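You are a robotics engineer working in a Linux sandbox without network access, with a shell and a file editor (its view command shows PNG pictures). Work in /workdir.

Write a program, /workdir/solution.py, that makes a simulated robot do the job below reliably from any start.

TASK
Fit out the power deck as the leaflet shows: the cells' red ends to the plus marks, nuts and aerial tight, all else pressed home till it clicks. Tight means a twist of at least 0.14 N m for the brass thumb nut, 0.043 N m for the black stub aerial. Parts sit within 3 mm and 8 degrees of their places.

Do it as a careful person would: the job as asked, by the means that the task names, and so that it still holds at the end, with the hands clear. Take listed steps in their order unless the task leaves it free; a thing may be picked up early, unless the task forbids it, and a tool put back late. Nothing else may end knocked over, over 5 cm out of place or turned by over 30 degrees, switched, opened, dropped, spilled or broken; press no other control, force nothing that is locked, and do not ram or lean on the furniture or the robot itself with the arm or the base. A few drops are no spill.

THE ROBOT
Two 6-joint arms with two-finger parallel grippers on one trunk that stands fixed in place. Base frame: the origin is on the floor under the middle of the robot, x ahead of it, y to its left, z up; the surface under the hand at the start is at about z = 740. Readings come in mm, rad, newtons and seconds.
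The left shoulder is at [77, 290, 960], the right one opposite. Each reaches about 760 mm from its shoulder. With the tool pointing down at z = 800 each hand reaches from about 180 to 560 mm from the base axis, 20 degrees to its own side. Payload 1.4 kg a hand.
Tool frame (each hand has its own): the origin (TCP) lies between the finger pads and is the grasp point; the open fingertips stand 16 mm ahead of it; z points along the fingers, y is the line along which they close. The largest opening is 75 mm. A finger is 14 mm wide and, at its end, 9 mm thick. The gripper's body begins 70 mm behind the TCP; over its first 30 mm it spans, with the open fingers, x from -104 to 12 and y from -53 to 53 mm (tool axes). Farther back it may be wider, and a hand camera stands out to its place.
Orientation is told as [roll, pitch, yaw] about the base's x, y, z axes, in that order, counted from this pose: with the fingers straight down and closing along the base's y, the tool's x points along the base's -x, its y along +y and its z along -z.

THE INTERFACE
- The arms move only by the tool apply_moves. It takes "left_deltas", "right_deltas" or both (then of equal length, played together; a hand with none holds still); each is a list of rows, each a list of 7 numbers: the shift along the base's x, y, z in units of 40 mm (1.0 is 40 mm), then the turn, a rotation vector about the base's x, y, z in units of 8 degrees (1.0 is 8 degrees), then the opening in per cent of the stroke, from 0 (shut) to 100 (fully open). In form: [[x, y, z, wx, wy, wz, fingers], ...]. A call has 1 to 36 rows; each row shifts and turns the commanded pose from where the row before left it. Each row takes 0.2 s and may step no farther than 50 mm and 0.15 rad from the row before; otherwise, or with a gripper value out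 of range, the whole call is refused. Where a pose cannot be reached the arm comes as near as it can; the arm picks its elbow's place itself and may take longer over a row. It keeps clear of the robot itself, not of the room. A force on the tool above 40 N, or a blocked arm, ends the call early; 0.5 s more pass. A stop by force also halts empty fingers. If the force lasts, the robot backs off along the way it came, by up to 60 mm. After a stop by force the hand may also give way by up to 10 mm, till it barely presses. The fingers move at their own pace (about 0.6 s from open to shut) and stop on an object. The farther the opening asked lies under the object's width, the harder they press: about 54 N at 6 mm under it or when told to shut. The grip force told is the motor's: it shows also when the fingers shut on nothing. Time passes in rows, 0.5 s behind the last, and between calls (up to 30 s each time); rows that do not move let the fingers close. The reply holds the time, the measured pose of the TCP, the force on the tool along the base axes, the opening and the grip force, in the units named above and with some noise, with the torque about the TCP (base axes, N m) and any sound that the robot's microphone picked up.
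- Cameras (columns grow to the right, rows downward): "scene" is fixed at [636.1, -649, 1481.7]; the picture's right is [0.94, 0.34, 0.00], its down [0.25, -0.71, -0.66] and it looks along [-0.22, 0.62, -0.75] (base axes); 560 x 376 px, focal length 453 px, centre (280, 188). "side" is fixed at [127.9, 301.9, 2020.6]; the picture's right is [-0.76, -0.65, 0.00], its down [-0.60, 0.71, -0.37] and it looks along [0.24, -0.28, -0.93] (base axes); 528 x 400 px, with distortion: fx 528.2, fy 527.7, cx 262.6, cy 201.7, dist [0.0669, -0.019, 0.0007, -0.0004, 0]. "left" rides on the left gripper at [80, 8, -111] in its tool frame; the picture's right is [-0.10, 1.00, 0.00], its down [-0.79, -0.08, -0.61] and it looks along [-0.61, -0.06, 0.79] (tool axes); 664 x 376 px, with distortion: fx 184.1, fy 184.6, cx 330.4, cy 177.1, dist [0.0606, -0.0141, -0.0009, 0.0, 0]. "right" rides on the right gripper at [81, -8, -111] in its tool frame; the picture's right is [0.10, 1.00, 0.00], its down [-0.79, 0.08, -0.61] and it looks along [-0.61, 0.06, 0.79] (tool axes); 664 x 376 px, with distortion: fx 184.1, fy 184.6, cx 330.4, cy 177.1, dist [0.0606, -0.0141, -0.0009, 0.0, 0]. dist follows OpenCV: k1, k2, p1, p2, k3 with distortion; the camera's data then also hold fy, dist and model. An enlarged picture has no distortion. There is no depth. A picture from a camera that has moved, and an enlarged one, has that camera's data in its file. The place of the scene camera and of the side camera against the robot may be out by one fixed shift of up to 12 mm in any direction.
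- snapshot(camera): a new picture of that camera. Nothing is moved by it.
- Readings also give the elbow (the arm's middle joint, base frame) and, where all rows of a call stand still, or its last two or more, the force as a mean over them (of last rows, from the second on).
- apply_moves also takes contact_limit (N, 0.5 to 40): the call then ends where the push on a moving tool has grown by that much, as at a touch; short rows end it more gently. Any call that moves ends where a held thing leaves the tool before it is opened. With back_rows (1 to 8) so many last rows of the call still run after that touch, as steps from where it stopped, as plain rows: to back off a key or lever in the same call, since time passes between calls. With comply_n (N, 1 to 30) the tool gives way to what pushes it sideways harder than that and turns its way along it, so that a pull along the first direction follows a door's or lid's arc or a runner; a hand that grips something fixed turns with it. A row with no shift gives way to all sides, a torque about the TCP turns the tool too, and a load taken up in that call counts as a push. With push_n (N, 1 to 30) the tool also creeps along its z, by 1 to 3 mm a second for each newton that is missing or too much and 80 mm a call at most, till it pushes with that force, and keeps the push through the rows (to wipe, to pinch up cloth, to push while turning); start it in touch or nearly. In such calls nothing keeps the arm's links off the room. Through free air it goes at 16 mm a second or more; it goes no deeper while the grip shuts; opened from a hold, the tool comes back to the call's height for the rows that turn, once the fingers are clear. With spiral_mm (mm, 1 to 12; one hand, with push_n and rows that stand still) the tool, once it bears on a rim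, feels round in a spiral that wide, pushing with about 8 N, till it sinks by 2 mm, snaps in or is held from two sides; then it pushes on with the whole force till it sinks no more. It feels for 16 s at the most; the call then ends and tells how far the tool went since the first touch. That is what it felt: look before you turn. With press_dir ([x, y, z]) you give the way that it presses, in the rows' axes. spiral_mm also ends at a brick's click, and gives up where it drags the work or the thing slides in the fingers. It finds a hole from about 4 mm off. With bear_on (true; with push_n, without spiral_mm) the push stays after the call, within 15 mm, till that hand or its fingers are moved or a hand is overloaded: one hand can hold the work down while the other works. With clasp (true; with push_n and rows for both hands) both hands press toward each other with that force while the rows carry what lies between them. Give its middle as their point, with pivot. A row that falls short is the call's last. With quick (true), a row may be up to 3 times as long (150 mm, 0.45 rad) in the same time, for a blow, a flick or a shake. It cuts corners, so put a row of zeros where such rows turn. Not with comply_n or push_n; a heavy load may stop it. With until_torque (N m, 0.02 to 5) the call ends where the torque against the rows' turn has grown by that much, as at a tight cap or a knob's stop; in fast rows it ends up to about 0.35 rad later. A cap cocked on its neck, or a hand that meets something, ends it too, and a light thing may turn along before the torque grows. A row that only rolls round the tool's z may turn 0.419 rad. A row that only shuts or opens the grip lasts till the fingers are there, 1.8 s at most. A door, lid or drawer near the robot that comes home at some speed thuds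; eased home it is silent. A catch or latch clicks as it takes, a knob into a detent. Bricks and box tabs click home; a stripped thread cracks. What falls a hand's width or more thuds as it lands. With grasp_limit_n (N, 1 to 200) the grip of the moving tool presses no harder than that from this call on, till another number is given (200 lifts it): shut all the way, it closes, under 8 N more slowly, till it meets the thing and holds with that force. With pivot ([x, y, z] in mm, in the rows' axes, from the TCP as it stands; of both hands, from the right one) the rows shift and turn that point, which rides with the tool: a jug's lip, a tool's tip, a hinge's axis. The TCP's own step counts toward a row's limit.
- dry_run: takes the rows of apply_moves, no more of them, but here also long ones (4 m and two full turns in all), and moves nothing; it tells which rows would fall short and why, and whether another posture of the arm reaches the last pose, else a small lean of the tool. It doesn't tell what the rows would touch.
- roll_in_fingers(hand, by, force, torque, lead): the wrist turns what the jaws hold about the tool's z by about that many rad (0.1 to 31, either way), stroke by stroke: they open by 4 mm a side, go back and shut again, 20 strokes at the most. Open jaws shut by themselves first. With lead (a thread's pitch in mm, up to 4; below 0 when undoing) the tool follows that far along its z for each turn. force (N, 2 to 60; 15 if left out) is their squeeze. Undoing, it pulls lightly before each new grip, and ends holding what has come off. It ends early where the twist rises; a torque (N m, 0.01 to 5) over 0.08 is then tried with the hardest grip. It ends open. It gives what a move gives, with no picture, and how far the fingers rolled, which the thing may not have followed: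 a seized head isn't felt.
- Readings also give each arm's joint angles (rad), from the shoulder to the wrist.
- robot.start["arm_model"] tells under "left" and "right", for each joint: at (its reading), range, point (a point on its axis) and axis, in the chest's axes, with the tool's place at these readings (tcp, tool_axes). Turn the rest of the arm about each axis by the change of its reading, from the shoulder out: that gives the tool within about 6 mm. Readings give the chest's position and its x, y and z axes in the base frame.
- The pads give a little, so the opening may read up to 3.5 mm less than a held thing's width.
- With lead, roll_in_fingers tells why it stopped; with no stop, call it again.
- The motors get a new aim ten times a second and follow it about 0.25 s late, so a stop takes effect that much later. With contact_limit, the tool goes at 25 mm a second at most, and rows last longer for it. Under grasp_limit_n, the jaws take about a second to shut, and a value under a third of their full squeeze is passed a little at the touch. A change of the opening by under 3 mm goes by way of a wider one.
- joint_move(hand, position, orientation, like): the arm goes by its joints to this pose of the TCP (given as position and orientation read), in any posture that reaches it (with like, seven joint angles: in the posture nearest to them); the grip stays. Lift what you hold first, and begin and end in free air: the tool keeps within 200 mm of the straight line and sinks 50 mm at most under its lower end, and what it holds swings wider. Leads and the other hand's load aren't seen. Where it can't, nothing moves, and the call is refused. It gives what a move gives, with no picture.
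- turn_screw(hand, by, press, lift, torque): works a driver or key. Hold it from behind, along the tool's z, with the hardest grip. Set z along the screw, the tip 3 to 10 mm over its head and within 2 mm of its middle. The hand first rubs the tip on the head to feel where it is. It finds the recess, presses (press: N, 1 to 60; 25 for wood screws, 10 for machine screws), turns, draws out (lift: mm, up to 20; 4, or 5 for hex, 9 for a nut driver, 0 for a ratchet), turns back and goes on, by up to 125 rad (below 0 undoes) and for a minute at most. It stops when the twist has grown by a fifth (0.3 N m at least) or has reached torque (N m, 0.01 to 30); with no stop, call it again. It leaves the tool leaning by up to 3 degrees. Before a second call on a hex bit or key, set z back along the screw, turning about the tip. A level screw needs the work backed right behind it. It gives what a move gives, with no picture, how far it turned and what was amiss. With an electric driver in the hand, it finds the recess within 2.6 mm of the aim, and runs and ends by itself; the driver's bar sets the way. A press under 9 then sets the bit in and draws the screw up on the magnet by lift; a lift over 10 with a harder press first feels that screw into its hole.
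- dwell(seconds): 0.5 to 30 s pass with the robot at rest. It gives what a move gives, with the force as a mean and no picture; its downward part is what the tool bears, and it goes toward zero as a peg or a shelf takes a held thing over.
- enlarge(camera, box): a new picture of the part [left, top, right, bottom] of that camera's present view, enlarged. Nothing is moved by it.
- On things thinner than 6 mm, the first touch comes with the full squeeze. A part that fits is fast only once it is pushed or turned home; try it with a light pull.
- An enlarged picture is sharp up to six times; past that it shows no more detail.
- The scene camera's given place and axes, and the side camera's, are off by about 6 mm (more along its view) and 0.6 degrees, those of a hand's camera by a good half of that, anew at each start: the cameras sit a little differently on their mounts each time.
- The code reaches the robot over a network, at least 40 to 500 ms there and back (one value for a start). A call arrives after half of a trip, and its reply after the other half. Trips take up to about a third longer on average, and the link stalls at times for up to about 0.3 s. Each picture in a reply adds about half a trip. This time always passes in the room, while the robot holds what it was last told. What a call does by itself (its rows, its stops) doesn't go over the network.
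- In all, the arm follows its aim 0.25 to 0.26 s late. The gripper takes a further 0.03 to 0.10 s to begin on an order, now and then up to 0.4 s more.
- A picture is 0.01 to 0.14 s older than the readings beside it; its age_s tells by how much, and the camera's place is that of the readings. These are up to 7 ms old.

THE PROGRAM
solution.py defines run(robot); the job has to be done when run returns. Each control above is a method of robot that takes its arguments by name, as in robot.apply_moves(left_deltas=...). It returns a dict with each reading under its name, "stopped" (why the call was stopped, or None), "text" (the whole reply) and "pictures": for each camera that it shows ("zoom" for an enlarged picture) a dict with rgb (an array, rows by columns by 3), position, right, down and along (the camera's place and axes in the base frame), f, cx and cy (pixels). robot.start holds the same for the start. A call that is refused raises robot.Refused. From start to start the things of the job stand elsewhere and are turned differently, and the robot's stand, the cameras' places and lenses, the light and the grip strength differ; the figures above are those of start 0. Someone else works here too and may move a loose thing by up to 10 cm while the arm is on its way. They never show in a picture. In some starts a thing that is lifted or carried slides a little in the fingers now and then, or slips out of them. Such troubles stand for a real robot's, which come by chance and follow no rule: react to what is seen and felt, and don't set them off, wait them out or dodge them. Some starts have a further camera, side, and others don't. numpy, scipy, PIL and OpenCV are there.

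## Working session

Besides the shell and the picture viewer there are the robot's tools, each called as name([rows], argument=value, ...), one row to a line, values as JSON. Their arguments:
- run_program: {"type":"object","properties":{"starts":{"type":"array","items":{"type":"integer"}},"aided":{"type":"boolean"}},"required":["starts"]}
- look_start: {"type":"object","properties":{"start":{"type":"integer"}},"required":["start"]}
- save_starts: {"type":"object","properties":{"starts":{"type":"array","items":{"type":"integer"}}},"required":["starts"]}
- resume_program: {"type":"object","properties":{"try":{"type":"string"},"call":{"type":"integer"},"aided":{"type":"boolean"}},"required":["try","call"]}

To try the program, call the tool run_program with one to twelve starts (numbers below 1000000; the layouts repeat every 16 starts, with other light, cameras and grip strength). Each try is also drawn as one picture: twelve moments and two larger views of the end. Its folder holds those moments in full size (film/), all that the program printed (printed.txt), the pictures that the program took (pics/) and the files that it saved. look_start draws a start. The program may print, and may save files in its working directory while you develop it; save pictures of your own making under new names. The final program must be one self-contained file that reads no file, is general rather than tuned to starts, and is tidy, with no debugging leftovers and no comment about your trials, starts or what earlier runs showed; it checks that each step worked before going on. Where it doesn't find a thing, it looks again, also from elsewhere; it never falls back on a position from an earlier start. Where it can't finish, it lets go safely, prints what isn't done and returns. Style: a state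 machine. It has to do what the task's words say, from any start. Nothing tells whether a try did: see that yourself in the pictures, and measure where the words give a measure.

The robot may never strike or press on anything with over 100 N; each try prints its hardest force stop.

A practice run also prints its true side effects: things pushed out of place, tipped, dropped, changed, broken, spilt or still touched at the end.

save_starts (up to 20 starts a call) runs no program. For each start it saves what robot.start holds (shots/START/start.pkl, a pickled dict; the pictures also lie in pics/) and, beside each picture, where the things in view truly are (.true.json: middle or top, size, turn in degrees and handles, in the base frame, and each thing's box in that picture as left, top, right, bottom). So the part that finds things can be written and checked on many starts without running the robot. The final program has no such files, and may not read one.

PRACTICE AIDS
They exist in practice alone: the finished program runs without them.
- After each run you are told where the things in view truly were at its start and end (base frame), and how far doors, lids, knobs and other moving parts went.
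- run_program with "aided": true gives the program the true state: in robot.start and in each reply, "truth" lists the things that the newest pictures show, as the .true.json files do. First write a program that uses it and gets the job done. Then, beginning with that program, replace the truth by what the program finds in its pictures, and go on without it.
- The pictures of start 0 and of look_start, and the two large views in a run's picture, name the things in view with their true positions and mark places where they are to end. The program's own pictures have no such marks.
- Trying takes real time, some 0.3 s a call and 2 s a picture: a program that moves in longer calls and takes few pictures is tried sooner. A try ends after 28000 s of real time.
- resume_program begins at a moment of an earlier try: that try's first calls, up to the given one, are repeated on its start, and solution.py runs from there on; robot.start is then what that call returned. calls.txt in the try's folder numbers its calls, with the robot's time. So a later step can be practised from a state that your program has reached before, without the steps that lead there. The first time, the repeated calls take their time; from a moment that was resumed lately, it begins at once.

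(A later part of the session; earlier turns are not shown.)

run_program(starts=[112,113,114,115,116,117,118,119,121,123,124,125], aided=true)

```text
start 112: the program ran to its end; ended at 2183 s after 1024 calls; force stops 0; side effects: none; picture: runs/021_start112/film.png
truly, at the start (base frame, mm): green main board middle [574.0, 109.0, 755.0], turned -115.0 degrees; brass thumb nut middle [280.0, 40.0, 749.0], turned 147.0 degrees; brass thumb nut middle [630.0, -28.0, 749.0], turned -55.0 degrees; teal round cell middle [340.0, 194.0, 749.0], turned -130.0 degrees; teal round cell middle [302.0, 99.0, 749.0], turned 29.0 degrees; orange cell clamp middle [425.0, -345.0, 745.0], turned -14.0 degrees; finned motor driver middle [478.0, -135.0, 750.0], turned 5.0 degrees; finned motor driver middle [474.0, -82.0, 750.0], turned 122.0 degrees; green charger module middle [400.0, -246.0, 748.0], turned -98.0 degrees; red fuse middle [289.0, -14.0, 743.0], turned 155.0 degrees; blue fuse middle [360.0, -195.0, 745.0], turned 90.0 degrees; black relay middle [551.0, -357.0, 752.0], turned -170.0 degrees; grey radio receiver middle [454.0, 120.0, 750.0], turned 119.0 degrees; black stub aerial middle [625.0, -290.0, 771.0], turned 174.0 degrees; yellow arming link middle [283.0, -142.0, 756.0], turned -74.0 degrees; black mudguard middle [325.0, -455.0, 750.0], turned -88.0 degrees
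truly, at the end (base frame, mm): green main board middle [398.0, -106.0, 762.0], turned -90.0 degrees; brass thumb nut middle [380.0, -54.0, 768.0], turned 57.0 degrees; brass thumb nut middle [380.0, -158.0, 773.0], turned -141.0 degrees; teal round cell middle [363.0, 6.0, 762.0], turned -90.0 degrees; teal round cell middle [397.0, 5.0, 762.0], turned -90.0 degrees; orange cell clamp middle [380.0, 28.0, 778.0], turned -90.0 degrees; finned motor driver middle [479.0, -135.0, 750.0], turned 3.0 degrees; finned motor driver middle [412.0, -62.0, 769.0], turned 90.0 degrees; green charger module middle [412.0, -133.0, 767.0], turned -90.0 degrees; red fuse middle [382.0, -80.0, 769.0], turned -90.0 degrees; blue fuse middle [382.0, -101.0, 770.0], turned -91.0 degrees; black relay middle [381.0, -128.0, 772.0], turned 90.0 degrees; grey radio receiver middle [347.0, -90.0, 760.0], turned -92.0 degrees; black stub aerial middle [347.0, -99.0, 795.0], turned 10.0 degrees; yellow arming link middle [347.0, -134.0, 766.0], turned 89.0 degrees; black mudguard middle [325.0, -455.0, 750.0], turned -88.0 degrees
skip: a part slipped out of the fingers
skip: many tries
END None 0

start 113: the program ran to its end; ended at 2095 s after 1076 calls; force stops 0; side effects: none; picture: runs/021_start113/film.png
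truly, at the start (base frame, mm): green main board middle [544.0, 176.0, 755.0], turned -102.0 degrees; brass thumb nut middle [454.0, 242.0, 749.0], turned 72.0 degrees; brass thumb nut middle [465.0, 160.0, 749.0], turned -178.0 degrees; teal round cell middle [500.0, -106.0, 749.0], turned -164.0 degrees; teal round cell middle [569.0, 36.0, 757.0], turned -97.0 degrees; orange cell clamp middle [467.0, -219.0, 745.0], turned -65.0 degrees; finned motor driver middle [353.0, -177.0, 750.0], turned 135.0 degrees; finned motor driver middle [306.0, -110.0, 750.0], turned 84.0 degrees; green charger module middle [519.0, -278.0, 748.0], turned -169.0 degrees; red fuse middle [276.0, -68.0, 743.0], turned 78.0 degrees; blue fuse middle [555.0, -230.0, 743.0], turned 15.0 degrees; black relay middle [286.0, 23.0, 752.0], turned 64.0 degrees; grey radio receiver middle [284.0, 132.0, 750.0], turned 62.0 degrees; black stub aerial middle [596.0, -137.0, 771.0], turned 145.0 degrees; yellow arming link middle [586.0, -91.0, 756.0], turned 125.0 degrees; pickup rear right wheel middle [352.0, -494.0, 766.0], turned to 0.0 degrees (shut 0.0, open 360.0)
truly, at the end (base frame, mm): green main board middle [399.0, -6.0, 762.0], turned -90.0 degrees; brass thumb nut middle [380.0, 46.0, 768.0], turned 83.0 degrees; brass thumb nut middle [380.0, -58.0, 768.0], turned 64.0 degrees; teal round cell middle [363.0, 106.0, 762.0], turned -90.0 degrees; teal round cell middle [397.0, 106.0, 763.0], turned -90.0 degrees; orange cell clamp middle [380.0, 128.0, 778.0], turned -90.0 degrees; finned motor driver middle [413.0, 8.0, 769.0], turned 90.0 degrees; finned motor driver middle [413.0, 38.0, 769.0], turned 90.0 degrees; green charger module middle [413.0, -33.0, 767.0],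 turned -90.0 degrees; red fuse middle [383.0, 20.0, 769.0], turned 90.0 degrees; blue fuse middle [383.0, -2.0, 769.0], turned 90.0 degrees; black relay middle [382.0, -28.0, 772.0], turned 91.0 degrees; grey radio receiver middle [347.0, 10.0, 760.0], turned -92.0 degrees; black stub aerial middle [347.0, 1.0, 795.0], turned 171.0 degrees; yellow arming link middle [347.0, -34.0, 766.0], turned 89.0 degrees; pickup rear right wheel middle [352.0, -494.0, 766.0], turned to 0.0 degrees (shut 0.0, open 360.0)
truly, parts that move: pickup rear right wheel turns from 0 (shut) to 360 (open) degrees: 0 at the start, 0 to 0 on the way, 0 at the end
END None 0

start 114: the program ran to its end; ended at 2073 s after 987 calls; force stops 7, the hardest at 40 N; side effects: none; picture: runs/021_start114/film.png
truly, at the start (base frame, mm): green main board middle [553.0, 234.0, 755.0], turned -94.0 degrees; brass thumb nut middle [289.0, 199.0, 749.0], turned -152.0 degrees; brass thumb nut middle [412.0, 217.0, 749.0], turned 126.0 degrees; teal round cell middle [487.0, -123.0, 749.0], turned -58.0 degrees; teal round cell middle [486.0, 178.0, 749.0], turned -102.0 degrees; orange cell clamp middle [697.0, -243.0, 745.0], turned 129.0 degrees; finned motor driver middle [264.0, -29.0, 750.0], turned -113.0 degrees; finned motor driver middle [471.0, 43.0, 750.0], turned -75.0 degrees; green charger module middle [282.0, -96.0, 748.0], turned 91.0 degrees; red fuse middle [345.0, 269.0, 743.0], turned -82.0 degrees; blue fuse middle [391.0, -113.0, 743.0], turned -26.0 degrees; black relay middle [283.0, 34.0, 752.0], turned 180.0 degrees; grey radio receiver middle [396.0, 274.0, 750.0], turned 104.0 degrees; black stub aerial middle [591.0, -83.0, 771.0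], turned 148.0 degrees; yellow arming link middle [389.0, -209.0, 756.0], turned -55.0 degrees; black mudguard middle [325.0, -355.0, 750.0], turned -88.0 degrees
truly, at the end (base frame, mm): green main board middle [398.0, -6.0, 762.0], turned -90.0 degrees; brass thumb nut middle [380.0, -59.0, 768.0], turned 126.0 degrees; brass thumb nut middle [380.0, 45.0, 768.0], turned 135.0 degrees; teal round cell middle [363.0, 106.0, 763.0], turned -90.0 degrees; teal round cell middle [397.0, 105.0, 763.0], turned -90.0 degrees; orange cell clamp middle [699.0, -243.0, 745.0], turned 128.0 degrees; finned motor driver middle [412.0, 8.0, 769.0], turned -90.0 degrees; finned motor driver middle [412.0, 38.0, 769.0], turned -90.0 degrees; green charger module middle [412.0, -32.0, 767.0], turned -90.0 degrees; red fuse middle [382.0, 20.0, 769.0], turned -90.0 degrees; blue fuse middle [382.0, -2.0, 769.0], turned 89.0 degrees; black relay middle [381.0, -29.0, 772.0], turned 90.0 degrees; grey radio receiver middle [347.0, 10.0, 760.0], turned -91.0 degrees; black stub aerial middle [347.0, 1.0, 795.0], turned -41.0 degrees; yellow arming link middle [347.0, -34.0, 766.0], turned 89.0 degrees; pickup rear right wheel middle [352.0, -494.0, 766.0], turned to 0.0 degrees (shut 0.0, open 360.0)
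truly, parts that move: pickup rear right wheel turns from 0 (shut) to 360 (open) degrees: 0 at the start, 0 to 0 on the way, 0 at the end
skip: many tries
END None 0

start 115: the program ran to its end; ended at 2043 s after 1168 calls; force stops 0; side effects: none; picture: runs/021_start115/film.png
truly, at the start (base frame, mm): green main board middle [505.0, 181.0, 755.0], turned -86.0 degrees; brass thumb nut middle [218.0, 82.0, 749.0], turned 26.0 degrees; brass thumb nut middle [567.0, 0.0, 749.0], turned -50.0 degrees; teal round cell middle [251.0, 202.0, 749.0], turned 69.0 degrees; teal round cell middle [343.0, 189.0, 749.0], turned 100.0 degrees; orange cell clamp middle [568.0, -310.0, 745.0], turned -58.0 degrees; finned motor driver middle [531.0, -181.0, 750.0], turned -93.0 degrees; finned motor driver middle [463.0, -328.0, 750.0], turned 107.0 degrees; green charger module middle [343.0, -208.0, 748.0], turned -140.0 degrees; red fuse middle [275.0, -260.0, 743.0], turned -60.0 degrees; blue fuse middle [443.0, -172.0, 743.0], turned -101.0 degrees; black relay middle [428.0, 84.0, 752.0], turned 143.0 degrees; grey radio receiver middle [408.0, 177.0, 750.0], turned -106.0 degrees; black stub aerial middle [595.0, -117.0, 771.0], turned -169.0 degrees; yellow arming link middle [423.0, -10.0, 756.0], turned -72.0 degrees; cream power deck middle [330.0, -10.0, 761.0], turned -90.0 degrees
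truly, at the end (base frame, mm): green main board middle [349.0, -56.0, 762.0], turned -90.0 degrees; brass thumb nut middle [330.0, -4.0, 768.0], turned 2.0 degrees; brass thumb nut middle [330.0, -108.0, 768.0], turned -132.0 degrees; teal round cell middle [313.0, 56.0, 762.0], turned -90.0 degrees; teal round cell middle [347.0, 55.0, 762.0], turned -91.0 degrees; orange cell clamp middle [330.0, 78.0, 778.0], turned -90.0 degrees; finned motor driver middle [363.0, -42.0, 769.0], turned -90.0 degrees; finned motor driver middle [363.0, -12.0, 769.0], turned 90.0 degrees; green charger module middle [363.0, -83.0, 767.0], turned -90.0 degrees; red fuse middle [333.0, -30.0, 769.0], turned -90.0 degrees; blue fuse middle [333.0, -52.0, 770.0], turned -90.0 degrees; black relay middle [332.0, -79.0, 772.0], turned 89.0 degrees; grey radio receiver middle [297.0, -40.0, 760.0], turned -92.0 degrees; black stub aerial middle [297.0, -49.0, 795.0], turned -49.0 degrees; yellow arming link middle [297.0, -84.0, 766.0], turned -91.0 degrees; black mudguard middle [275.0, -405.0, 750.0], turned -88.0 degrees
END None 0

start 116: the program ran to its end; ended at 2255 s after 1114 calls; force stops 0; side effects: pd cell1 on the floor; picture: runs/021_start116/film.png
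truly, at the start (base frame, mm): green main board middle [484.0, 146.0, 755.0], turned -95.0 degrees; brass thumb nut middle [310.0, 152.0, 749.0], turned -113.0 degrees; brass thumb nut middle [397.0, 208.0, 749.0], turned -12.0 degrees; teal round cell middle [564.0, -22.0, 749.0], turned 90.0 degrees; teal round cell middle [577.0, 214.0, 749.0], turned 121.0 degrees; orange cell clamp middle [430.0, -310.0, 745.0], turned -82.0 degrees; finned motor driver middle [218.0, -23.0, 750.0], turned -17.0 degrees; finned motor driver middle [467.0, -209.0, 750.0], turned -37.0 degrees; green charger module middle [388.0, -194.0, 748.0], turned -147.0 degrees; red fuse middle [422.0, -44.0, 743.0], turned -12.0 degrees; blue fuse middle [590.0, -300.0, 743.0], turned -144.0 degrees; black relay middle [245.0, -203.0, 752.0], turned -175.0 degrees; grey radio receiver middle [420.0, 94.0, 750.0], turned 91.0 degrees; black stub aerial middle [589.0, -186.0, 771.0], turned 164.0 degrees; yellow arming link middle [430.0, -107.0, 756.0], turned 41.0 degrees; board rest middle [484.0, 146.0, 745.0], turned -95.0 degrees
truly, at the end (base frame, mm): green main board middle [348.0, -55.0, 762.0], turned -90.0 degrees; brass thumb nut middle [330.0, -108.0, 768.0], turned -91.0 degrees; brass thumb nut middle [330.0, -4.0, 768.0], turned -121.0 degrees; teal round cell middle [468.0, 411.0, 9.0], turned 110.0 degrees; teal round cell middle [313.0, 56.0, 762.0], turned -90.0 degrees; orange cell clamp middle [330.0, 78.0, 778.0], turned -90.0 degrees; finned motor driver middle [362.0, -42.0, 769.0], turned -91.0 degrees; finned motor driver middle [363.0, -12.0, 769.0], turned -90.0 degrees; green charger module middle [362.0, -82.0, 767.0], turned -90.0 degrees; red fuse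 middle [332.0, -29.0, 769.0], turned 89.0 degrees; blue fuse middle [332.0, -51.0, 769.0], turned -90.0 degrees; black relay middle [331.0, -78.0, 772.0], turned -91.0 degrees; grey radio receiver middle [297.0, -40.0, 761.0], turned -92.0 degrees; black stub aerial middle [297.0, -49.0, 796.0], turned -18.0 degrees; yellow arming link middle [297.0, -84.0, 766.0], turned 90.0 degrees; black mudguard middle [275.0, -405.0, 750.0], turned -88.0 degrees
skip: many tries
skip: the aerial would not tighten
END None 0

start 117: the program ran to its end; ended at 1770 s after 924 calls; force stops 0; side effects: none; picture: runs/021_start117/film.png
truly, at the start (base frame, mm): green main board middle [591.0, 189.0, 755.0], turned -103.0 degrees; brass thumb nut middle [394.0, 212.0, 749.0], turned -27.0 degrees; brass thumb nut middle [645.0, 38.0, 749.0], turned -102.0 degrees; teal round cell middle [474.0, -123.0, 749.0], turned -96.0 degrees; teal round cell middle [290.0, 59.0, 749.0], turned -76.0 degrees; orange cell clamp middle [404.0, -213.0, 745.0], turned 166.0 degrees; finned motor driver middle [466.0, -26.0, 750.0], turned 167.0 degrees; finned motor driver middle [610.0, -224.0, 750.0], turned -137.0 degrees; green charger module middle [316.0, -124.0, 748.0], turned -4.0 degrees; red fuse middle [544.0, -259.0, 743.0], turned -61.0 degrees; blue fuse middle [496.0, 145.0, 743.0], turned -130.0 degrees; black relay middle [289.0, 123.0, 752.0], turned 117.0 degrees; grey radio receiver middle [346.0, 273.0, 750.0], turned 32.0 degrees; black stub aerial middle [561.0, -152.0, 771.0], turned 161.0 degrees; yellow arming link middle [652.0, -56.0, 756.0], turned -117.0 degrees; pickup rear right wheel middle [352.0, -494.0, 766.0], turned to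 0.0 degrees (shut 0.0, open 360.0)
truly, at the end (base frame, mm): green main board middle [399.0, -7.0, 762.0], turned -90.0 degrees; brass thumb nut middle [380.0, 46.0, 768.0], turned -7.0 degrees; brass thumb nut middle [380.0, -58.0, 768.0], turned -9.0 degrees; teal round cell middle [363.0, 106.0, 762.0], turned -90.0 degrees; teal round cell middle [397.0, 105.0, 763.0], turned -90.0 degrees; orange cell clamp middle [380.0, 128.0, 778.0], turned 90.0 degrees; finned motor driver middle [413.0, 7.0, 769.0], turned 89.0 degrees; finned motor driver middle [413.0, 37.0, 769.0], turned -91.0 degrees; green charger module middle [413.0, -33.0, 767.0], turned -91.0 degrees; red fuse middle [383.0, 19.0, 769.0], turned -91.0 degrees; blue fuse middle [383.0, -3.0, 769.0], turned 89.0 degrees; black relay middle [382.0, -28.0, 772.0], turned 89.0 degrees; grey radio receiver middle [347.0, 10.0, 760.0], turned -92.0 degrees; black stub aerial middle [347.0, 1.0, 795.0], turned -70.0 degrees; yellow arming link middle [347.0, -34.0, 766.0], turned -91.0 degrees; pickup rear right wheel middle [352.0, -494.0, 766.0], turned to 0.0 degrees (shut 0.0, open 360.0)
truly, parts that move: pickup rear right wheel turns from 0 (shut) to 360 (open) degrees: 0 at the start, 0 to 0 on the way, 0 at the end
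END None 0

start 118: the program ran to its end; ended at 2293 s after 1102 calls; force stops 0; side effects: none; picture: runs/021_start118/film.png
truly, at the start (base frame, mm): green main board middle [494.0, 68.0, 755.0], turned -87.0 degrees; brass thumb nut middle [265.0, 121.0, 749.0], turned 46.0 degrees; brass thumb nut middle [419.0, 95.0, 749.0], turned -55.0 degrees; teal round cell middle [232.0, 45.0, 749.0], turned 72.0 degrees; teal round cell middle [301.0, 55.0, 749.0], turned 55.0 degrees; orange cell clamp middle [520.0, -382.0, 745.0], turned -114.0 degrees; finned motor driver middle [281.0, -433.0, 750.0], turned -177.0 degrees; finned motor driver middle [416.0, -118.0, 750.0], turned -148.0 degrees; green charger module middle [496.0, -271.0, 748.0], turned -25.0 degrees; red fuse middle [593.0, -170.0, 743.0], turned -29.0 degrees; blue fuse middle [237.0, -94.0, 743.0], turned -137.0 degrees; black relay middle [223.0, -228.0, 752.0], turned 78.0 degrees; grey radio receiver middle [371.0, 88.0, 750.0], turned 110.0 degrees; black stub aerial middle [505.0, -324.0, 771.0], turned 143.0 degrees; yellow arming link middle [431.0, -239.0, 756.0], turned -174.0 degrees; board rest middle [494.0, 68.0, 745.0], turned -87.0 degrees
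truly, at the end (base frame, mm): green main board middle [350.0, -157.0, 762.0], turned -90.0 degrees; brass thumb nut middle [330.0, -105.0, 768.0], turned -20.0 degrees; brass thumb nut middle [330.0, -209.0, 768.0], turned -39.0 degrees; teal round cell middle [347.0, -45.0, 763.0], turned -90.0 degrees; teal round cell middle [313.0, -45.0, 762.0], turned -90.0 degrees; orange cell clamp middle [330.0, -23.0, 778.0], turned -90.0 degrees; finned motor driver middle [364.0, -113.0, 769.0], turned 90.0 degrees; finned motor driver middle [364.0, -143.0, 769.0], turned -90.0 degrees; green charger module middle [364.0, -183.0, 767.0], turned -90.0 degrees; red fuse middle [334.0, -131.0, 768.0], turned -90.0 degrees; blue fuse middle [237.0, -94.0, 743.0], turned -137.0 degrees; black relay middle [94.0, -149.0, 54.0], turned 164.0 degrees; grey radio receiver middle [297.0, -141.0, 760.0], turned -92.0 degrees; black stub aerial middle [297.0, -150.0, 795.0], turned -179.0 degrees; yellow arming link middle [297.0, -185.0, 766.0], turned -90.0 degrees; black mudguard middle [275.0, -505.0, 750.0], turned -88.0 degrees
truly, parts that move: pickup rear left wheel turns from 0 (shut) to 360 (open) degrees: 0 at the start, 0 to 0 on the way, 0 at the end; pickup rear right wheel turns from 0 (shut) to 360 (open) degrees: 0 at the start, 0 to 0 on the way, 0 at the end
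skip: many tries
skip: many tries
END None 0

start 119: the program ran to its end; ended at 2414 s after 1170 calls; force stops 0; side effects: none; picture: runs/021_start119/film.png
truly, at the start (base frame, mm): green main board middle [529.0, 237.0, 755.0], turned -88.0 degrees; brass thumb nut middle [614.0, 165.0, 749.0], turned -110.0 degrees; brass thumb nut middle [276.0, -68.0, 749.0], turned 169.0 degrees; teal round cell middle [408.0, 273.0, 749.0], turned -172.0 degrees; teal round cell middle [472.0, 5.0, 749.0], turned -125.0 degrees; orange cell clamp middle [466.0, -152.0, 745.0], turned -105.0 degrees; finned motor driver middle [309.0, 194.0, 750.0], turned -125.0 degrees; finned motor driver middle [494.0, 142.0, 750.0], turned 48.0 degrees; green charger module middle [610.0, 110.0, 748.0], turned 63.0 degrees; red fuse middle [509.0, -268.0, 743.0], turned 58.0 degrees; blue fuse middle [619.0, -281.0, 743.0], turned -4.0 degrees; black relay middle [599.0, -55.0, 752.0], turned -11.0 degrees; grey radio receiver middle [365.0, 225.0, 750.0], turned 18.0 degrees; black stub aerial middle [551.0, -116.0, 771.0], turned -156.0 degrees; yellow arming link middle [262.0, 78.0, 756.0], turned -175.0 degrees; black mudguard middle [325.0, -355.0, 750.0], turned -88.0 degrees
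truly, at the end (base frame, mm): green main board middle [399.0, -6.0, 762.0], turned -90.0 degrees; brass thumb nut middle [380.0, 46.0, 768.0], turned -173.0 degrees; brass thumb nut middle [380.0, -58.0, 768.0], turned 161.0 degrees; teal round cell middle [397.0, 106.0, 762.0], turned -90.0 degrees; teal round cell middle [363.0, 106.0, 763.0], turned -91.0 degrees; orange cell clamp middle [380.0, 128.0, 778.0], turned -90.0 degrees; finned motor driver middle [413.0, 37.0, 769.0], turned -90.0 degrees; finned motor driver middle [413.0, 7.0, 769.0], turned 90.0 degrees; green charger module middle [413.0, -33.0, 767.0], turned -90.0 degrees; red fuse middle [383.0, 20.0, 769.0], turned 90.0 degrees; blue fuse middle [383.0, -2.0, 769.0], turned 89.0 degrees; black relay middle [383.0, -29.0, 772.0], turned 88.0 degrees; grey radio receiver middle [347.0, 10.0, 760.0], turned -92.0 degrees; black stub aerial middle [347.0, 1.0, 795.0], turned 62.0 degrees; yellow arming link middle [347.0, -34.0, 766.0], turned 90.0 degrees; pickup rear right wheel middle [352.0, -494.0, 766.0], turned to 0.0 degrees (shut 0.0, open 360.0)
truly, parts that move: pickup rear right wheel turns from 0 (shut) to 360 (open) degrees: 0 at the start, 0 to 0 on the way, 0 at the end
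END None 0

start 121: the program ran to its end; ended at 2469 s after 1277 calls; force stops 10, the hardest at 46 N; side effects: none; picture: runs/021_start121/film.png
truly, at the start (base frame, mm): green main board middle [597.0, 48.0, 755.0], turned -100.0 degrees; brass thumb nut middle [474.0, -140.0, 749.0], turned 84.0 degrees; brass thumb nut middle [289.0, -116.0, 749.0], turned 176.0 degrees; teal round cell middle [613.0, -240.0, 749.0], turned 163.0 degrees; teal round cell middle [497.0, -263.0, 749.0], turned -166.0 degrees; orange cell clamp middle [618.0, -380.0, 745.0], turned 175.0 degrees; finned motor driver middle [350.0, -331.0, 750.0], turned -83.0 degrees; finned motor driver middle [286.0, -220.0, 750.0], turned -59.0 degrees; green charger module middle [635.0, -169.0, 748.0], turned 24.0 degrees; red fuse middle [525.0, -426.0, 743.0], turned 139.0 degrees; blue fuse middle [369.0, 105.0, 743.0], turned 83.0 degrees; black relay middle [468.0, -191.0, 752.0], turned -33.0 degrees; grey radio receiver middle [457.0, 124.0, 750.0], turned -69.0 degrees; black stub aerial middle [531.0, -319.0, 771.0], turned 156.0 degrees; yellow arming link middle [275.0, -293.0, 756.0], turned 107.0 degrees; black mudguard middle [379.0, -505.0, 750.0], turned -93.0 degrees
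truly, at the end (base frame, mm): green main board middle [399.0, -156.0, 762.0], turned -90.0 degrees; brass thumb nut middle [380.0, -209.0, 773.0], turned 104.0 degrees; brass thumb nut middle [384.0, -164.0, 771.0], turned 26.0 degrees; teal round cell middle [397.0, -45.0, 763.0], turned -91.0 degrees; teal round cell middle [363.0, -45.0, 763.0], turned -90.0 degrees; orange cell clamp middle [380.0, -23.0, 778.0], turned 90.0 degrees; finned motor driver middle [413.0, -142.0, 769.0], turned -90.0 degrees; finned motor driver middle [413.0, -112.0, 769.0], turned -90.0 degrees; green charger module middle [413.0, -182.0, 767.0], turned -90.0 degrees; red fuse middle [383.0, -130.0, 769.0], turned -90.0 degrees; blue fuse middle [383.0, -151.0, 769.0], turned 91.0 degrees; black relay middle [386.0, -182.0, 779.0], turned 89.0 degrees; grey radio receiver middle [347.0, -141.0, 760.0], turned -92.0 degrees; black stub aerial middle [347.0, -150.0, 795.0], turned -177.0 degrees; yellow arming link middle [347.0, -185.0, 766.0], turned -90.0 degrees; black mudguard middle [325.0, -505.0, 750.0], turned -88.0 degrees
truly, parts that move: pickup rear right wheel turns from 0 (shut) to 360 (open) degrees: 0 at the start, 0 to 0 on the way, 0 at the end
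skip: a part slipped out of the fingers
skip: many tries
skip: many tries
END None 0

start 123: the program ran to its end; ended at 1961 s after 984 calls; force stops 0; side effects: none; picture: runs/021_start123/film.png
truly, at the start (base frame, mm): green main board middle [448.0, 207.0, 755.0], turned -82.0 degrees; brass thumb nut middle [232.0, -158.0, 749.0], turned 78.0 degrees; brass thumb nut middle [528.0, 125.0, 749.0], turned 84.0 degrees; teal round cell middle [265.0, 166.0, 749.0], turned 88.0 degrees; teal round cell middle [287.0, 246.0, 749.0], turned -161.0 degrees; orange cell clamp middle [588.0, -295.0, 745.0], turned -57.0 degrees; finned motor driver middle [550.0, -207.0, 750.0], turned 170.0 degrees; finned motor driver middle [420.0, -284.0, 750.0], turned -79.0 degrees; green charger module middle [280.0, -219.0, 748.0], turned 136.0 degrees; red fuse middle [353.0, -203.0, 743.0], turned -129.0 degrees; blue fuse middle [426.0, 67.0, 743.0], turned 76.0 degrees; black relay middle [558.0, -50.0, 752.0], turned 64.0 degrees; grey radio receiver middle [522.0, 187.0, 750.0], turned -143.0 degrees; black stub aerial middle [395.0, -222.0, 771.0], turned 159.0 degrees; yellow arming link middle [561.0, -90.0, 756.0], turned -29.0 degrees; cream power deck middle [330.0, -10.0, 761.0], turned -90.0 degrees
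truly, at the end (base frame, mm): green main board middle [350.0, -57.0, 762.0], turned -90.0 degrees; brass thumb nut middle [330.0, -109.0, 768.0], turned 123.0 degrees; brass thumb nut middle [330.0, -5.0, 768.0], turned -58.0 degrees; teal round cell middle [313.0, 55.0, 763.0], turned -90.0 degrees; teal round cell middle [347.0, 55.0, 762.0], turned -90.0 degrees; orange cell clamp middle [330.0, 77.0, 778.0], turned -90.0 degrees; finned motor driver middle [364.0, -43.0, 769.0], turned -91.0 degrees; finned motor driver middle [364.0, -13.0, 769.0], turned -90.0 degrees; green charger module middle [363.0, -83.0, 767.0], turned -90.0 degrees; red fuse middle [334.0, -31.0, 769.0], turned 90.0 degrees; blue fuse middle [334.0, -53.0, 769.0], turned 89.0 degrees; black relay middle [332.0, -79.0, 772.0], turned 90.0 degrees; grey radio receiver middle [297.0, -41.0, 760.0], turned -92.0 degrees; black stub aerial middle [297.0, -50.0, 795.0], turned 175.0 degrees; yellow arming link middle [297.0, -85.0, 766.0], turned 90.0 degrees; black mudguard middle [275.0, -405.0, 750.0], turned -88.0 degrees
END None 0

start 124: the program ran to its end; ended at 2207 s after 1038 calls; force stops 0; side effects: none; picture: runs/021_start124/film.png
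truly, at the start (base frame, mm): green main board middle [346.0, 536.0, 755.0], turned -35.0 degrees; brass thumb nut middle [227.0, 423.0, 749.0], turned -40.0 degrees; brass thumb nut middle [362.0, 421.0, 749.0], turned 17.0 degrees; teal round cell middle [679.0, 172.0, 749.0], turned 157.0 degrees; teal round cell middle [518.0, 431.0, 749.0], turned -62.0 degrees; orange cell clamp middle [521.0, 243.0, 745.0], turned -6.0 degrees; finned motor driver middle [509.0, 104.0, 750.0], turned 30.0 degrees; finned motor driver middle [431.0, 110.0, 750.0], turned 2.0 degrees; green charger module middle [397.0, 65.0, 748.0], turned -108.0 degrees; red fuse middle [221.0, 364.0, 743.0], turned 121.0 degrees; blue fuse middle [480.0, 408.0, 743.0], turned 31.0 degrees; black relay middle [658.0, 301.0, 752.0], turned -48.0 degrees; grey radio receiver middle [234.0, 227.0, 750.0], turned 47.0 degrees; black stub aerial middle [577.0, 378.0, 771.0], turned -140.0 degrees; yellow arming link middle [609.0, 126.0, 756.0], turned -21.0 degrees; cream power deck middle [346.0, 262.0, 761.0], turned -45.0 degrees
truly, at the end (base frame, mm): green main board middle [393.0, 243.0, 762.0], turned -45.0 degrees; brass thumb nut middle [416.0, 192.0, 768.0], turned -81.0 degrees; brass thumb nut middle [342.0, 266.0, 768.0], turned -93.0 degrees; teal round cell middle [288.0, 296.0, 763.0], turned -45.0 degrees; teal round cell middle [312.0, 320.0, 762.0], turned -45.0 degrees; orange cell clamp middle [284.0, 324.0, 778.0], turned -45.0 degrees; finned motor driver middle [393.0, 262.0, 769.0], turned 134.0 degrees; finned motor driver middle [372.0, 284.0, 769.0], turned 135.0 degrees; green charger module middle [422.0, 234.0, 767.0], turned -46.0 degrees; red fuse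 middle [221.0, 364.0, 743.0], turned 121.0 degrees; blue fuse middle [379.0, 234.0, 769.0], turned 135.0 degrees; black relay middle [397.0, 217.0, 773.0], turned -46.0 degrees; grey radio receiver middle [344.0, 217.0, 761.0], turned -45.0 degrees; black stub aerial middle [351.0, 211.0, 796.0], turned 107.0 degrees; yellow arming link middle [375.0, 186.0, 766.0], turned -44.0 degrees; board rest middle [346.0, 536.0, 745.0], turned -35.0 degrees
skip: many tries
skip: many tries
END None 0

start 125: the program ran to its end; ended at 2367 s after 1211 calls; force stops 0; side effects: none; picture: runs/021_start125/film.png
truly, at the start (base frame, mm): green main board middle [556.0, 197.0, 755.0], turned -90.0 degrees; brass thumb nut middle [462.0, 45.0, 749.0], turned -105.0 degrees; brass thumb nut middle [459.0, 277.0, 749.0], turned -142.0 degrees; teal round cell middle [603.0, -107.0, 749.0], turned 82.0 degrees; teal round cell middle [485.0, -133.0, 749.0], turned -102.0 degrees; orange cell clamp middle [527.0, -217.0, 745.0], turned -88.0 degrees; finned motor driver middle [406.0, -268.0, 750.0], turned 26.0 degrees; finned motor driver middle [320.0, -243.0, 750.0], turned 149.0 degrees; green charger module middle [369.0, -139.0, 748.0], turned 9.0 degrees; red fuse middle [354.0, 289.0, 743.0], turned -163.0 degrees; blue fuse middle [584.0, 306.0, 743.0], turned 152.0 degrees; black relay middle [399.0, -204.0, 752.0], turned -167.0 degrees; grey radio receiver middle [450.0, 196.0, 750.0], turned -61.0 degrees; black stub aerial middle [521.0, -70.0, 771.0], turned 144.0 degrees; yellow arming link middle [280.0, -45.0, 756.0], turned -126.0 degrees; pickup rear right wheel middle [352.0, -494.0, 766.0], turned to 0.0 degrees (shut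 0.0, open 360.0)
truly, at the end (base frame, mm): green main board middle [399.0, -6.0, 762.0], turned -90.0 degrees; brass thumb nut middle [380.0, -58.0, 768.0], turned -169.0 degrees; brass thumb nut middle [380.0, 46.0, 768.0], turned 98.0 degrees; teal round cell middle [363.0, 106.0, 762.0], turned -90.0 degrees; teal round cell middle [397.0, 106.0, 762.0], turned -90.0 degrees; orange cell clamp middle [380.0, 128.0, 778.0], turned -90.0 degrees; finned motor driver middle [414.0, 38.0, 769.0], turned -91.0 degrees; finned motor driver middle [414.0, 8.0, 769.0], turned 90.0 degrees; green charger module middle [413.0, -33.0, 767.0], turned -91.0 degrees; red fuse middle [356.0, 41.0, 752.0], turned -178.0 degrees; blue fuse middle [383.0, -2.0, 769.0], turned 89.0 degrees; black relay middle [382.0, -27.0, 773.0], turned -91.0 degrees; grey radio receiver middle [347.0, 10.0, 760.0], turned -92.0 degrees; black stub aerial middle [347.0, 1.0, 795.0], turned -32.0 degrees; yellow arming link middle [347.0, -34.0, 766.0], turned -90.0 degrees; pickup rear right wheel middle [352.0, -494.0, 766.0], turned to 0.0 degrees (shut 0.0, open 360.0)
truly, parts that move: pickup rear right wheel turns from 0 (shut) to 360 (open) degrees: 0 at the start, 0 to 0 on the way, 0 at the end
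skip: many tries
END None 0
```

```bash
cd /workdir
python3 dev/sum.py 021_start112 021_start114 021_start116 021_start118 | cut -c1-330
```

```text
--- 021_start112 o*10 
 67 boar L22(2.3) @ 98:=0.68/0.9/F o 
 101 nut R34(4.0)> o 
 124 nut R0(0.4) o 
 128 nut R0(0.4) @ 172:=0.63/3.6/F s*9 t*3 222:=0.7/1.1/T o 
 225 nut R0(0.4) @ 263:LEFT T:a part slippe*61 323:GIVEUP(a part slipped out o) o 
 328 cell L0(0.1) @ 359:snap 363:=0.84/-0.2/T o 
 365 cell L8(0.1) @ 394:snap 398:=0.75/0.2/T o 
 401 clam R0(0.0) @ 429:r6 @ 444:snap 448:=0.99/1.3/T o 
 450 char R0(0.5) 470:snap @ 476:=0.86/1.0/T o 
 478 driv R0(0.0) 497:snap @ 503:=0.82/0.8/T o*8 
 519 driv R8(0.7) o 
 523 driv R8(3.2) o 
 527 driv L8(3.6)> o 
 533 driv R22(4.9) o 
 537 driv L15(5.5)> o 
 553 driv R8(6.5) o 
 557 driv L8(7.6)> o 
 563 driv R34(7.7)> o 577:GIVEUP(many tries) o 
 579 fuse L135(22.4)> T:a pose is out o 
 588 fuse R68(12.8) o 
 597 fuse L135(23.7)> T:a pose is out o 
 606 fuse R82(11.5)> o 
 618 fuse R98(12.2)> o 
 643 fuse R41(3.4) 660:P 676:r10 678:P 691:r1 @ 703:snap 707:=0.69/1.6/T o 
 709 fuse R90(7.2)> o 
 733 fuse R41(3.9) 747:P 763:r9 765:P 775:r2 @ 793:snap 797:=0.79/0.9/T o 
 799 rela R0(0.1) @ 829:snap 833:=0.99/0.9/T o 
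 836 rece L0(6.1)> o 
 858 rece L22(3.1) 879:snap @ 884:=0.75/0.3/T o 
 887 link R0(0.0) 910:snap @ 915:=0.75/-0.4/T o 
 917 aeri R30(3.4)> o 
 940 aeri R0(0.1) @ 973:pop 978:=0.81/1.5/F s*4 t*2 1006:=0.75/2.6/T 1011:snap 1019:push 1022:=0.59/1.2/T
--- 021_start114 o*11 
 75 boar L0(0.5) @ 102:=0.69/0.2/F o 
 105 nut L0(0.4) @ 141:=0.56/3.9/F s*9 t*2 191:=0.65/-0.7/T o 
 194 nut R0(0.5) T:a pose is out o 
 202 nut L0(1.8) @ 242:=0.81/4.4/F s*9 t*3 293:=0.78/0.1/T o 
 296 cell R22(1.1) @ 325:snap 329:=0.69/0.6/T o 
 332 cell L8(0.1) @ 363:snap 367:=0.81/-0.0/T o 
 370 clam R30(6.9) 378:STOP T:stopped in ro 379:STOP T:stopped in ro 380:STOP T:stopped in ro 381:STOP T:stopped in ro 382:STOP T:stopped in ro 383:STOP T:stopped in ro 384:STOP T:stopped in ro o*3 390:noplan o 
 392 clam R49(14.9)> o*3 406:noplan o 408:GIVEUP(many tries) o 
 410 char R0(3.8)> o 
 432 char R0(0.5) 454:snap @ 459:=0.9/0.9/T o 
 461 driv L0(0.0) 475:r4 477:r7 483:r14> o 
 493 driv L0(0.0) 517:snap @ 525:=0.87/0.8/T o 
 527 driv L8(0.3) 
 529 driv L0(0.1) @ 569:=0.79/1.8/F 575:snap 588:push 591:=0.86/0.5/T o*4 
 600 fuse R90(6.8)> o 
 624 fuse L41(3.4) 639:P 658:r9 @ 674:snap 678:=0.65/1.2/T o 
 680 fuse R52(4.3) 696:P 712:r5 727:snap @ 732:=0.82/0.1/T o 
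 734 rela L0(0.2) @ 757:snap 761:=0.95/0.3/T o 
 763 rece L0(6.3)> o 
 785 rece L22(3.3) 811:snap @ 817:=0.66/0.5/T o 
 820 link R0(0.0) 842:snap @ 847:=0.69/0.9/T o 
 849 aeri R30(3.4)> o 
 871 aeri R0(0.1) 899:r2 @ 927:pop 931:=0.74/2.9/F s*5 t*3 964:=0.76/1.8/T 971:snap 982:push 985:=0.62/0.9/T
--- 021_start116 o*13 
 74 boar L0(0.5) @ 99:=0.67/0.1/F o 
 102 nut R0(0.4) @ 142:=0.63/4.0/F s*10 t*3 195:=0.66/0.7/T o 
 199 nut L0(0.4) @ 242:=0.7/4.1/F s*9 t*3 291:=0.7/-0.4/T o 
 294 cell L8(3.1)> o 
 314 cell L0(0.1) @ 341:snap 345:=0.84/0.4/T o 
 347 cell L8(2.5) 350:left hand ou T:left hand out o*3 
 357 cell R49(3.4)> 376:thud o*28 437:GIVEUP(many tries) o 
 439 clam R0(0.0) 461:snap @ 467:=0.99/2.3/T o 
 469 char R0(0.5) 487:snap @ 493:=0.9/0.8/T o 
 495 driv R0(0.0) @ 529:=0.79/2.4/F 534:snap 546:push 549:=0.81/0.9/T o 
 551 driv R0(0.1) 564:r7 @ 590:=0.79/1.8/F 595:snap 604:push 607:=0.83/0.6/T o 
 609 fuse R56(5.3) 624:P 645:r14 647:r10 649:r13 @ 662:snap 666:=0.71/0.7/T o 
 668 fuse R90(7.2)> o 
 691 fuse L41(3.9) 708:P 725:r9 @ 741:snap 745:=0.82/0.4/T o 
 748 rela R8(0.3) @ 771:snap 775:=1.0/0.1/T o 
 778 rece L0(9.3) @*8 892:r3 @ 911:r10 924:snap @ 929:=0.62/0.1/T o 
 932 link R0(0.0) 953:snap @ 959:=0.8/0.6/T o 
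 961 aeri R15(3.4)> T:a pose is out o 
 966 aeri R30(3.4)> o 
 990 aeri R0(0.1) 1022:pop @ 1029:=0.79/1.5/F s*4 t*2 1057:=0.8/4.4/T s t*3 1074:=0.75/4.0/T s t*3 1093:=0.75/4.2/T s t*2 1111:=0.76/3.2/T 1111:GIVEUP(the aerial would not)
--- 021_start118 o*8 
 60 boar L22(2.0) @ 89:=0.79/0.1/F o 
 92 nut R0(0.4) @ 134:=0.61/3.8/F s*9 t*2 182:=0.74/-0.6/T o 
 185 nut R0(0.4) @ 220:=0.7/3.0/F s*9 t*2 268:=0.85/0.7/T o 
 271 cell L0(1.1) @ 311:snap 315:=0.87/-0.3/T o 
 317 cell L0(0.1) @ 344:snap 348:=0.87/-0.1/T o 
 351 clam R0(0.0) @ 379:snap 383:=1.0/0.5/T o 
 385 char R0(0.5) 408:snap @ 413:=0.91/0.5/T o 
 415 driv R8(0.6) 438:snap @ 443:=0.83/1.0/T o 
 445 driv R0(0.1) 468:snap @ 474:=0.84/0.4/T o 
 476 fuse R105(14.8)> o 
 485 fuse R105(16.3)> o 
 496 fuse R105(19.0)> o 
 507 fuse R105(21.7)> o 
 518 fuse R105(23.8)> o 
 529 fuse R105(25.8)> o 
 538 fuse L142(26.0)> o*16 
 579 fuse L142(27.7)> o*35 666:GIVEUP(many tries) o 
 668 fuse R112(8.2)> o 
 694 fuse R41(3.9) 710:P 728:r12 730:P 740:r4 @ 753:snap 757:=0.65/0.6/T o 
 759 rela R8(1.3) 769:LEFT T:a part slippe o*68 928:GIVEUP(many tries) o 
 930 rece R8(4.5) 951:snap @ 957:=0.84/1.2/T o 
 959 link R0(0.0) 981:snap @ 987:=0.75/0.7/T o 
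 989 aeri R0(0.1) 1014:r0 @ 1036:pop 1041:=0.78/4.0/F s*4 t*2 1069:=0.74/1.4/T 1081:push 1084:=0.85/-0.0/F 1089:snap 1097:push 1100:=0.64/0.4/T
```

```bash
cd /workdir && python3 dev/sum.py 021_start121 021_start124 021_start125 | cut -c1-330;  python3 dev/sum.py 021_start113 021_start115 021_start117 021_start119 021_start123 | grep -E -- '---|T:|push|noplan|@\*|:r[0-9]+ .*:r[0-9]|o\*|^ [0-9]+ [a-z]+ [LR][0-9]+\([0-9.]+\)>? *o? *$' | grep -v -E '^ [0-9]+ [a-z]+ [LR][0-9]+\([0-9.]+\)> o $' | cut -c1-250; cat dev/show.sh dev/tr.py dev/c.py dev/sheet.py
```

```text
--- 021_start121 o*8 
 61 boar L30(3.2) @ 94:=0.63/0.0/F o 
 97 nut R0(0.4) @ 134:LEFT T:a part slippe*61 194:GIVEUP(a part slipped out o) o 
 198 nut R0(1.9) 218:r28> o 
 230 nut R0(0.4) 251:r3 263:r7 269:STOP T:stopped in ro 272:r15> o 
 282 nut R0(0.6) 305:r6 315:r30> o*20 368:LEFT o*8 
 383 nut R52(4.8)> o 
 403 nut R0(0.6) 429:r2 443:GIVEUP(many tries) o 
 447 cell R22(1.1) @ 479:snap 483:=0.77/0.7/T o 
 485 cell R22(3.2)> 
 487 cell R22(1.4) @ 515:snap 519:=0.68/0.7/T o 
 521 clam R0(1.7) @*3 583:snap @ 589:=1.0/0.7/T o 
 591 char R30(4.3)> o 
 614 char R0(0.5) 632:snap @ 638:=0.92/0.9/T o 
 640 driv R0(0.0) 661:snap @ 667:=0.86/0.6/T o 
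 669 driv R0(0.1) 684:r6 @ 711:=0.84/1.7/F 717:snap 727:push 730:=0.85/0.2/T o 
 733 fuse L90(7.0)> o 
 755 fuse R41(3.6) 773:P 790:r10 @ 805:snap 809:=0.68/-0.5/T o 
 811 fuse R41(3.9) 825:P 844:r9 @ 861:snap 865:=0.71/1.3/T o 
 867 rela R0(0.1) 881:STOP T:stopped in ro 884:r5 888:STOP T:stopped in ro 891:r5 895:STOP T:stopped in ro 898:r42> o 
 908 rela R8(0.4) 923:STOP T:stopped in ro 926:r6 930:STOP T:stopped in ro 933:r3 938:STOP T:stopped in ro 941:r4 946:STOP T:stopped in ro 949:r2 954:STOP T:stopped in ro 957:r2 962:STOP T:stopped in ro 965:r3 @*8 1123:GIVEUP(many tries) o 
 1128 rece L15(0.7) 1146:snap @ 1153:=0.63/-0.1/T o 
 1156 link R0(0.0) 1186:snap @ 1191:=0.81/0.2/T o 
 1193 aeri R0(0.1) 1221:pop @ 1230:=0.81/2.6/F s*4 t*2 1258:=0.75/2.5/T 1263:snap 1272:push 1275:=0.53/-1.0/T
--- 021_start124 o*9 
 68 boar L0(0.5) @ 93:=0.68/0.3/F o 
 96 nut L0(0.4) @ 131:=0.69/4.0/F s*9 t*2 181:=0.71/0.0/T o 
 184 nut L0(0.4) @ 218:=0.8/4.7/F s*8 257:LEFT s 261:LEFT s 265:LEFT s 270:LEFT s*2 t*2 284:=0.72/0.3/T o 
 287 cell L0(0.1) o 
 300 cell L15(1.7) @ 330:snap 334:=0.81/-0.1/T o*23 
 385 cell L34(3.3)> 397:left hand ou T:left hand out 400:r35> o 
 412 cell L0(0.1) @ 437:snap 441:=0.76/1.4/T o 
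 443 clam L0(0.0) 467:snap @ 472:=1.0/-0.2/T o 
 474 char L8(1.5) 493:snap @ 499:=0.81/0.8/T o 
 501 driv L0(0.0) 527:snap @ 533:=0.88/1.1/T o 
 535 driv L0(0.1) 559:snap @ 565:=0.86/0.5/T o 
 567 fuse L90(6.8)> o 
 591 fuse L41(3.4) 608:P 624:r9 @ 637:snap 641:=0.7/1.1/T o 643:noplan o 645:noplan o 647:noplan o 649:GIVEUP(many tries) o 
 651 rela L22(2.1) @ 690:r31 692:r20 @*2 726:r31 728:r19 @*2 751:r31 753:r23 @ 765:snap 769:=0.88/1.7/T o 
 771 rece L15(1.1) 789:snap @ 795:=0.76/3.4/T 806:push 809:=0.66/2.3/T o 
 811 link L22(1.3) @ 839:snap @ 844:=0.64/0.6/T o 
 846 aeri L0(0.2) 873:pop @ 883:=0.78/4.6/F s*4 t*3 912:=0.81/2.0/T 920:push 923:=0.68/3.8/F 933:push 936:=0.74/2.5/F 
 936 rece L8(0.9) o*45 1036:GIVEUP(many tries)
--- 021_start125 o*13 
 78 boar L0(0.5) @ 108:=0.65/0.1/F o 
 111 nut L0(0.4) @ 157:=0.67/4.4/F s*9 t*2 207:=0.71/0.2/T o 
 210 nut L0(0.4) @ 247:=0.53/4.0/F s*9 t*3 297:=0.65/0.1/T o 
 301 cell R45(3.4)> o 
 326 cell L0(0.1) @ 352:snap 356:=0.87/-0.5/T o 
 359 cell R22(1.4) @ 393:snap 397:=0.59/0.2/T o 
 399 clam R22(1.2) 425:snap @ 431:=0.97/0.7/T o 
 433 char R8(1.3) 452:snap @ 458:=0.84/0.8/T o 
 460 driv R0(0.1) T:a pose is out 474:r12> o 
 486 driv R45(4.6) o 
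 496 driv R0(0.3) 
 498 driv L0(0.0) 511:r7 527:snap @ 536:=0.89/1.5/T o 
 539 driv R0(0.1) 565:snap @ 572:=0.79/1.1/T o 
 575 fuse L82(7.0)> o 
 599 fuse L41(3.5) 614:P 630:r16 632:P 646:r3 @ 667:snap 671:=0.74/0.2/T o 
 673 fuse L68(6.9) 688:P 704:r64 706:P 725:r64 727:P 747:r64 749:P 770:r51 772:P 788:r12 791:r11 793:r9 795:r6 797:r2 799:r3 801:r4 803:r13 805:P 817:r13 819:P 829:r13 831:P 841:r13 843:P 853:GIVEUP(many tries) o 
 858 rela R0(0.2) @*6 967:r7 @*2 1002:snap 1006:=0.9/0.7/T o 
 1009 rece L0(1.8) 1031:snap @ 1036:=0.8/0.1/T o 
 1038 link R0(0.0) 1066:snap @ 1071:=0.78/-0.4/T o 
 1073 aeri R0(0.1) T:the arm fell *2 o*6 
 1089 aeri L34(4.3)> o 
 1114 aeri L0(0.1) 1146:pop @ 1156:=0.78/3.3/F s*4 t*4 1188:=0.8/0.3/T 1195:snap 1206:push 1209:=0.61/-0.2/T
--- 021_start113 o*15 
 82 boar L0(0.5) 94:LEFT T:a part slippe o*2 
 398 clam R15(0.7) @ 423:snap 426:pop 428:=0.98/1.0/F 434:snap 442:push 445:=0.91/-0.2/T o 
 476 driv R0(0.0) 
 478 driv R0(0.0) T:a pose is out 498:r3 502:r5 519:snap @ 527:=0.84/0.8/T o*21 
 631 fuse L41(3.4) 647:P 665:r12 667:P 683:r3 @ 707:snap 711:=0.77/1.3/T o 
 769 rela R0(0.2) @ 796:r6 @*2 832:snap 836:=0.94/1.4/T o 
 838 rece R22(2.5) @*4 911:snap @ 916:=0.69/-0.2/T o 
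 973 aeri R0(0.1) 1013:pop @ 1021:=0.81/1.9/F s*4 t*6 1054:=0.71/3.0/T 1059:snap 1071:push 1074:=0.63/0.8/T
--- 021_start115 o*10 
 306 cell L0(0.1) 319:LEFT T:a part slippe o*2 
 436 clam R0(2.2) @*6 532:r6 @*3 569:snap 573:=1.0/0.9/T o 
 575 char R0(0.5) 593:snap @ 596:pop 599:=0.86/0.9/F 613:push 616:=0.89/0.7/F 631:push 634:=0.87/0.6/F 654:push 657:=0.72/-0.5/F 675:push 678:=0.78/-0.5/F 685:snap 699:push 702:=1.0/1.5/T o 
 818 fuse R75(7.2) 833:P 851:r22 853:P 865:r11 @ 885:snap 889:=0.85/0.2/T o 
 892 rela L0(0.2) @*2 941:snap 945:=0.95/0.7/T o 
 1044 aeri R0(0.1) 1070:r0 @ 1095:=0.81/2.6/F 1103:pop s*5 t*21 1147:=0.76/-0.2/T 1154:snap 1163:push 1166:=0.6/0.2/T
--- 021_start117 o*10 
 478 driv L0(0.1) T:a pose is out o 
 793 aeri R0(0.1) 816:r1 @ 843:pop 848:=0.76/2.8/F s*4 t*28 902:=0.77/-0.6/T 909:snap 919:push 922:=0.59/-0.9/T
--- 021_start119 o*19 
 541 driv L0(0.0) 561:snap @ 567:=0.86/1.3/T o*5 
 577 driv L0(0.1) 603:snap @ 612:=0.79/0.3/T o*54 
 848 fuse L41(3.9) 862:LEFT T:a part slippe o*2 
 944 rela R30(1.7) @*3 993:snap 997:=0.9/1.2/T o 
 1057 aeri R0(0.1) @ 1097:=0.77/2.9/F 1103:pop s*4 t*2 1125:=0.78/4.3/T s t*10 1149:=0.81/0.1/T 1154:snap 1165:push 1168:=0.56/1.4/T
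--- 021_start123 o*13 
 469 driv R0(0.1) 484:r6 494:r1 500:r6 @ 519:snap 523:=0.83/0.0/T o 
 526 fuse L41(4.5) 541:P 558:r12 560:P 573:r1 @ 586:snap 590:=0.78/1.0/T o 
 593 fuse R41(3.9) 608:P 623:r12 625:P 636:LEFT T:a part slippe o*2 
 641 fuse R52(10.7) 644:right hand o T:right hand ou o 
 674 fuse L41(3.9) 692:P 707:r11 709:P 722:r2 @ 736:snap 740:=0.65/1.4/T o 
 743 rela R22(1.6) T:a pose is out 755:r21 @ 767:snap 771:=0.99/0.5/T o 
 861 aeri R0(0.1) 885:r2 @ 911:pop 916:=0.76/2.1/F s*4 t*10 953:=0.79/-0.3/T 964:push 967:=0.8/0.3/F 972:snap 979:push 982:=0.56/-0.7/T
#!/bin/bash
# show.sh run from to [grep -v pattern]
awk -v a=$2 -v b=$3 '$1>=a && $1<=b' /workdir/runs/$1/dbg.txt | grep -v "route.*\[0\]" | grep -Ev "${4:-zzzz}" | sed -E 's/ +/ /g; s/stopped in row ([0-9]+) \((left|right) hand\): the force on the tool changed.*/STOP \1/' | cut -c1-${W:-200}
import sys; sys.path.insert(0,'/workdir/dev')
from data import *
cs=calls(sys.argv[1]); last={}
for n,name,kw,r,dt in cs[int(sys.argv[2]):int(sys.argv[3])+1]:
    if name!='enlarge' and n: continue
    tr=r.get('truth') or []; tr=tr['things'] if isinstance(tr,dict) else tr
    s=' ; '.join('%s %s y%.0f t%s z%s'%(t['name'].split()[-1][:5],[round(x) for x in t['centre']],t['yaw'],t.get('tilt'),[round(x) for x in t['foot_top_z']]) for t in tr if any(w in t['name'] for w in sys.argv[4:]))
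    if s!=last and s: print(n,s.replace(', ',' ')); last=s
import sys; sys.path.insert(0,'/workdir/dev')
from data import *
np.set_printoptions(precision=2,suppress=True,linewidth=200)
cs=calls(sys.argv[1])
for n,name,kw,r,dt in cs[int(sys.argv[2]):int(sys.argv[3])+1]:
    if name=='enlarge': print(n,'pic'); continue
    side='left' if 'left_deltas' in kw else 'right'; rows=np.array(kw[side+'_deltas'])
    print(n,side[0],len(rows),'d',rows[:,:3].sum(0)*40,'open %.0f'%(rows[-1,6]*.75),{k:v for k,v in kw.items() if 'deltas' not in k and k!='press_dir'},'->',r[side+'_position'],'F',r[side+'_contact_force'],'gap',r[side+'_finger_gap'],r[side+'_grip_force'],(r['stopped'] or '')[:70],r.get('heard',''))
import sys
sys.path.insert(0,'/workdir/dev')
from data import *
run,cols,cw,ch,sc=sys.argv[1],int(sys.argv[2]),int(sys.argv[3]),int(sys.argv[4]),float(sys.argv[5])
P=pictures(run); ns=[]
for a in sys.argv[6:]:
    if '-' in a: x,y=a.split('-'); ns+=[n for n in range(int(x),int(y)+1) if n in P]
    else: ns.append(int(a))
ims=[]
for n in ns:
    im=rgb(P[n]); y,x=max(0,(im.shape[0]-ch)//2),max(0,(im.shape[1]-cw)//2); ims.append(im[y:y+ch,x:x+cw])
sheet(ims,cols,labels=ns,scale=sc)
```

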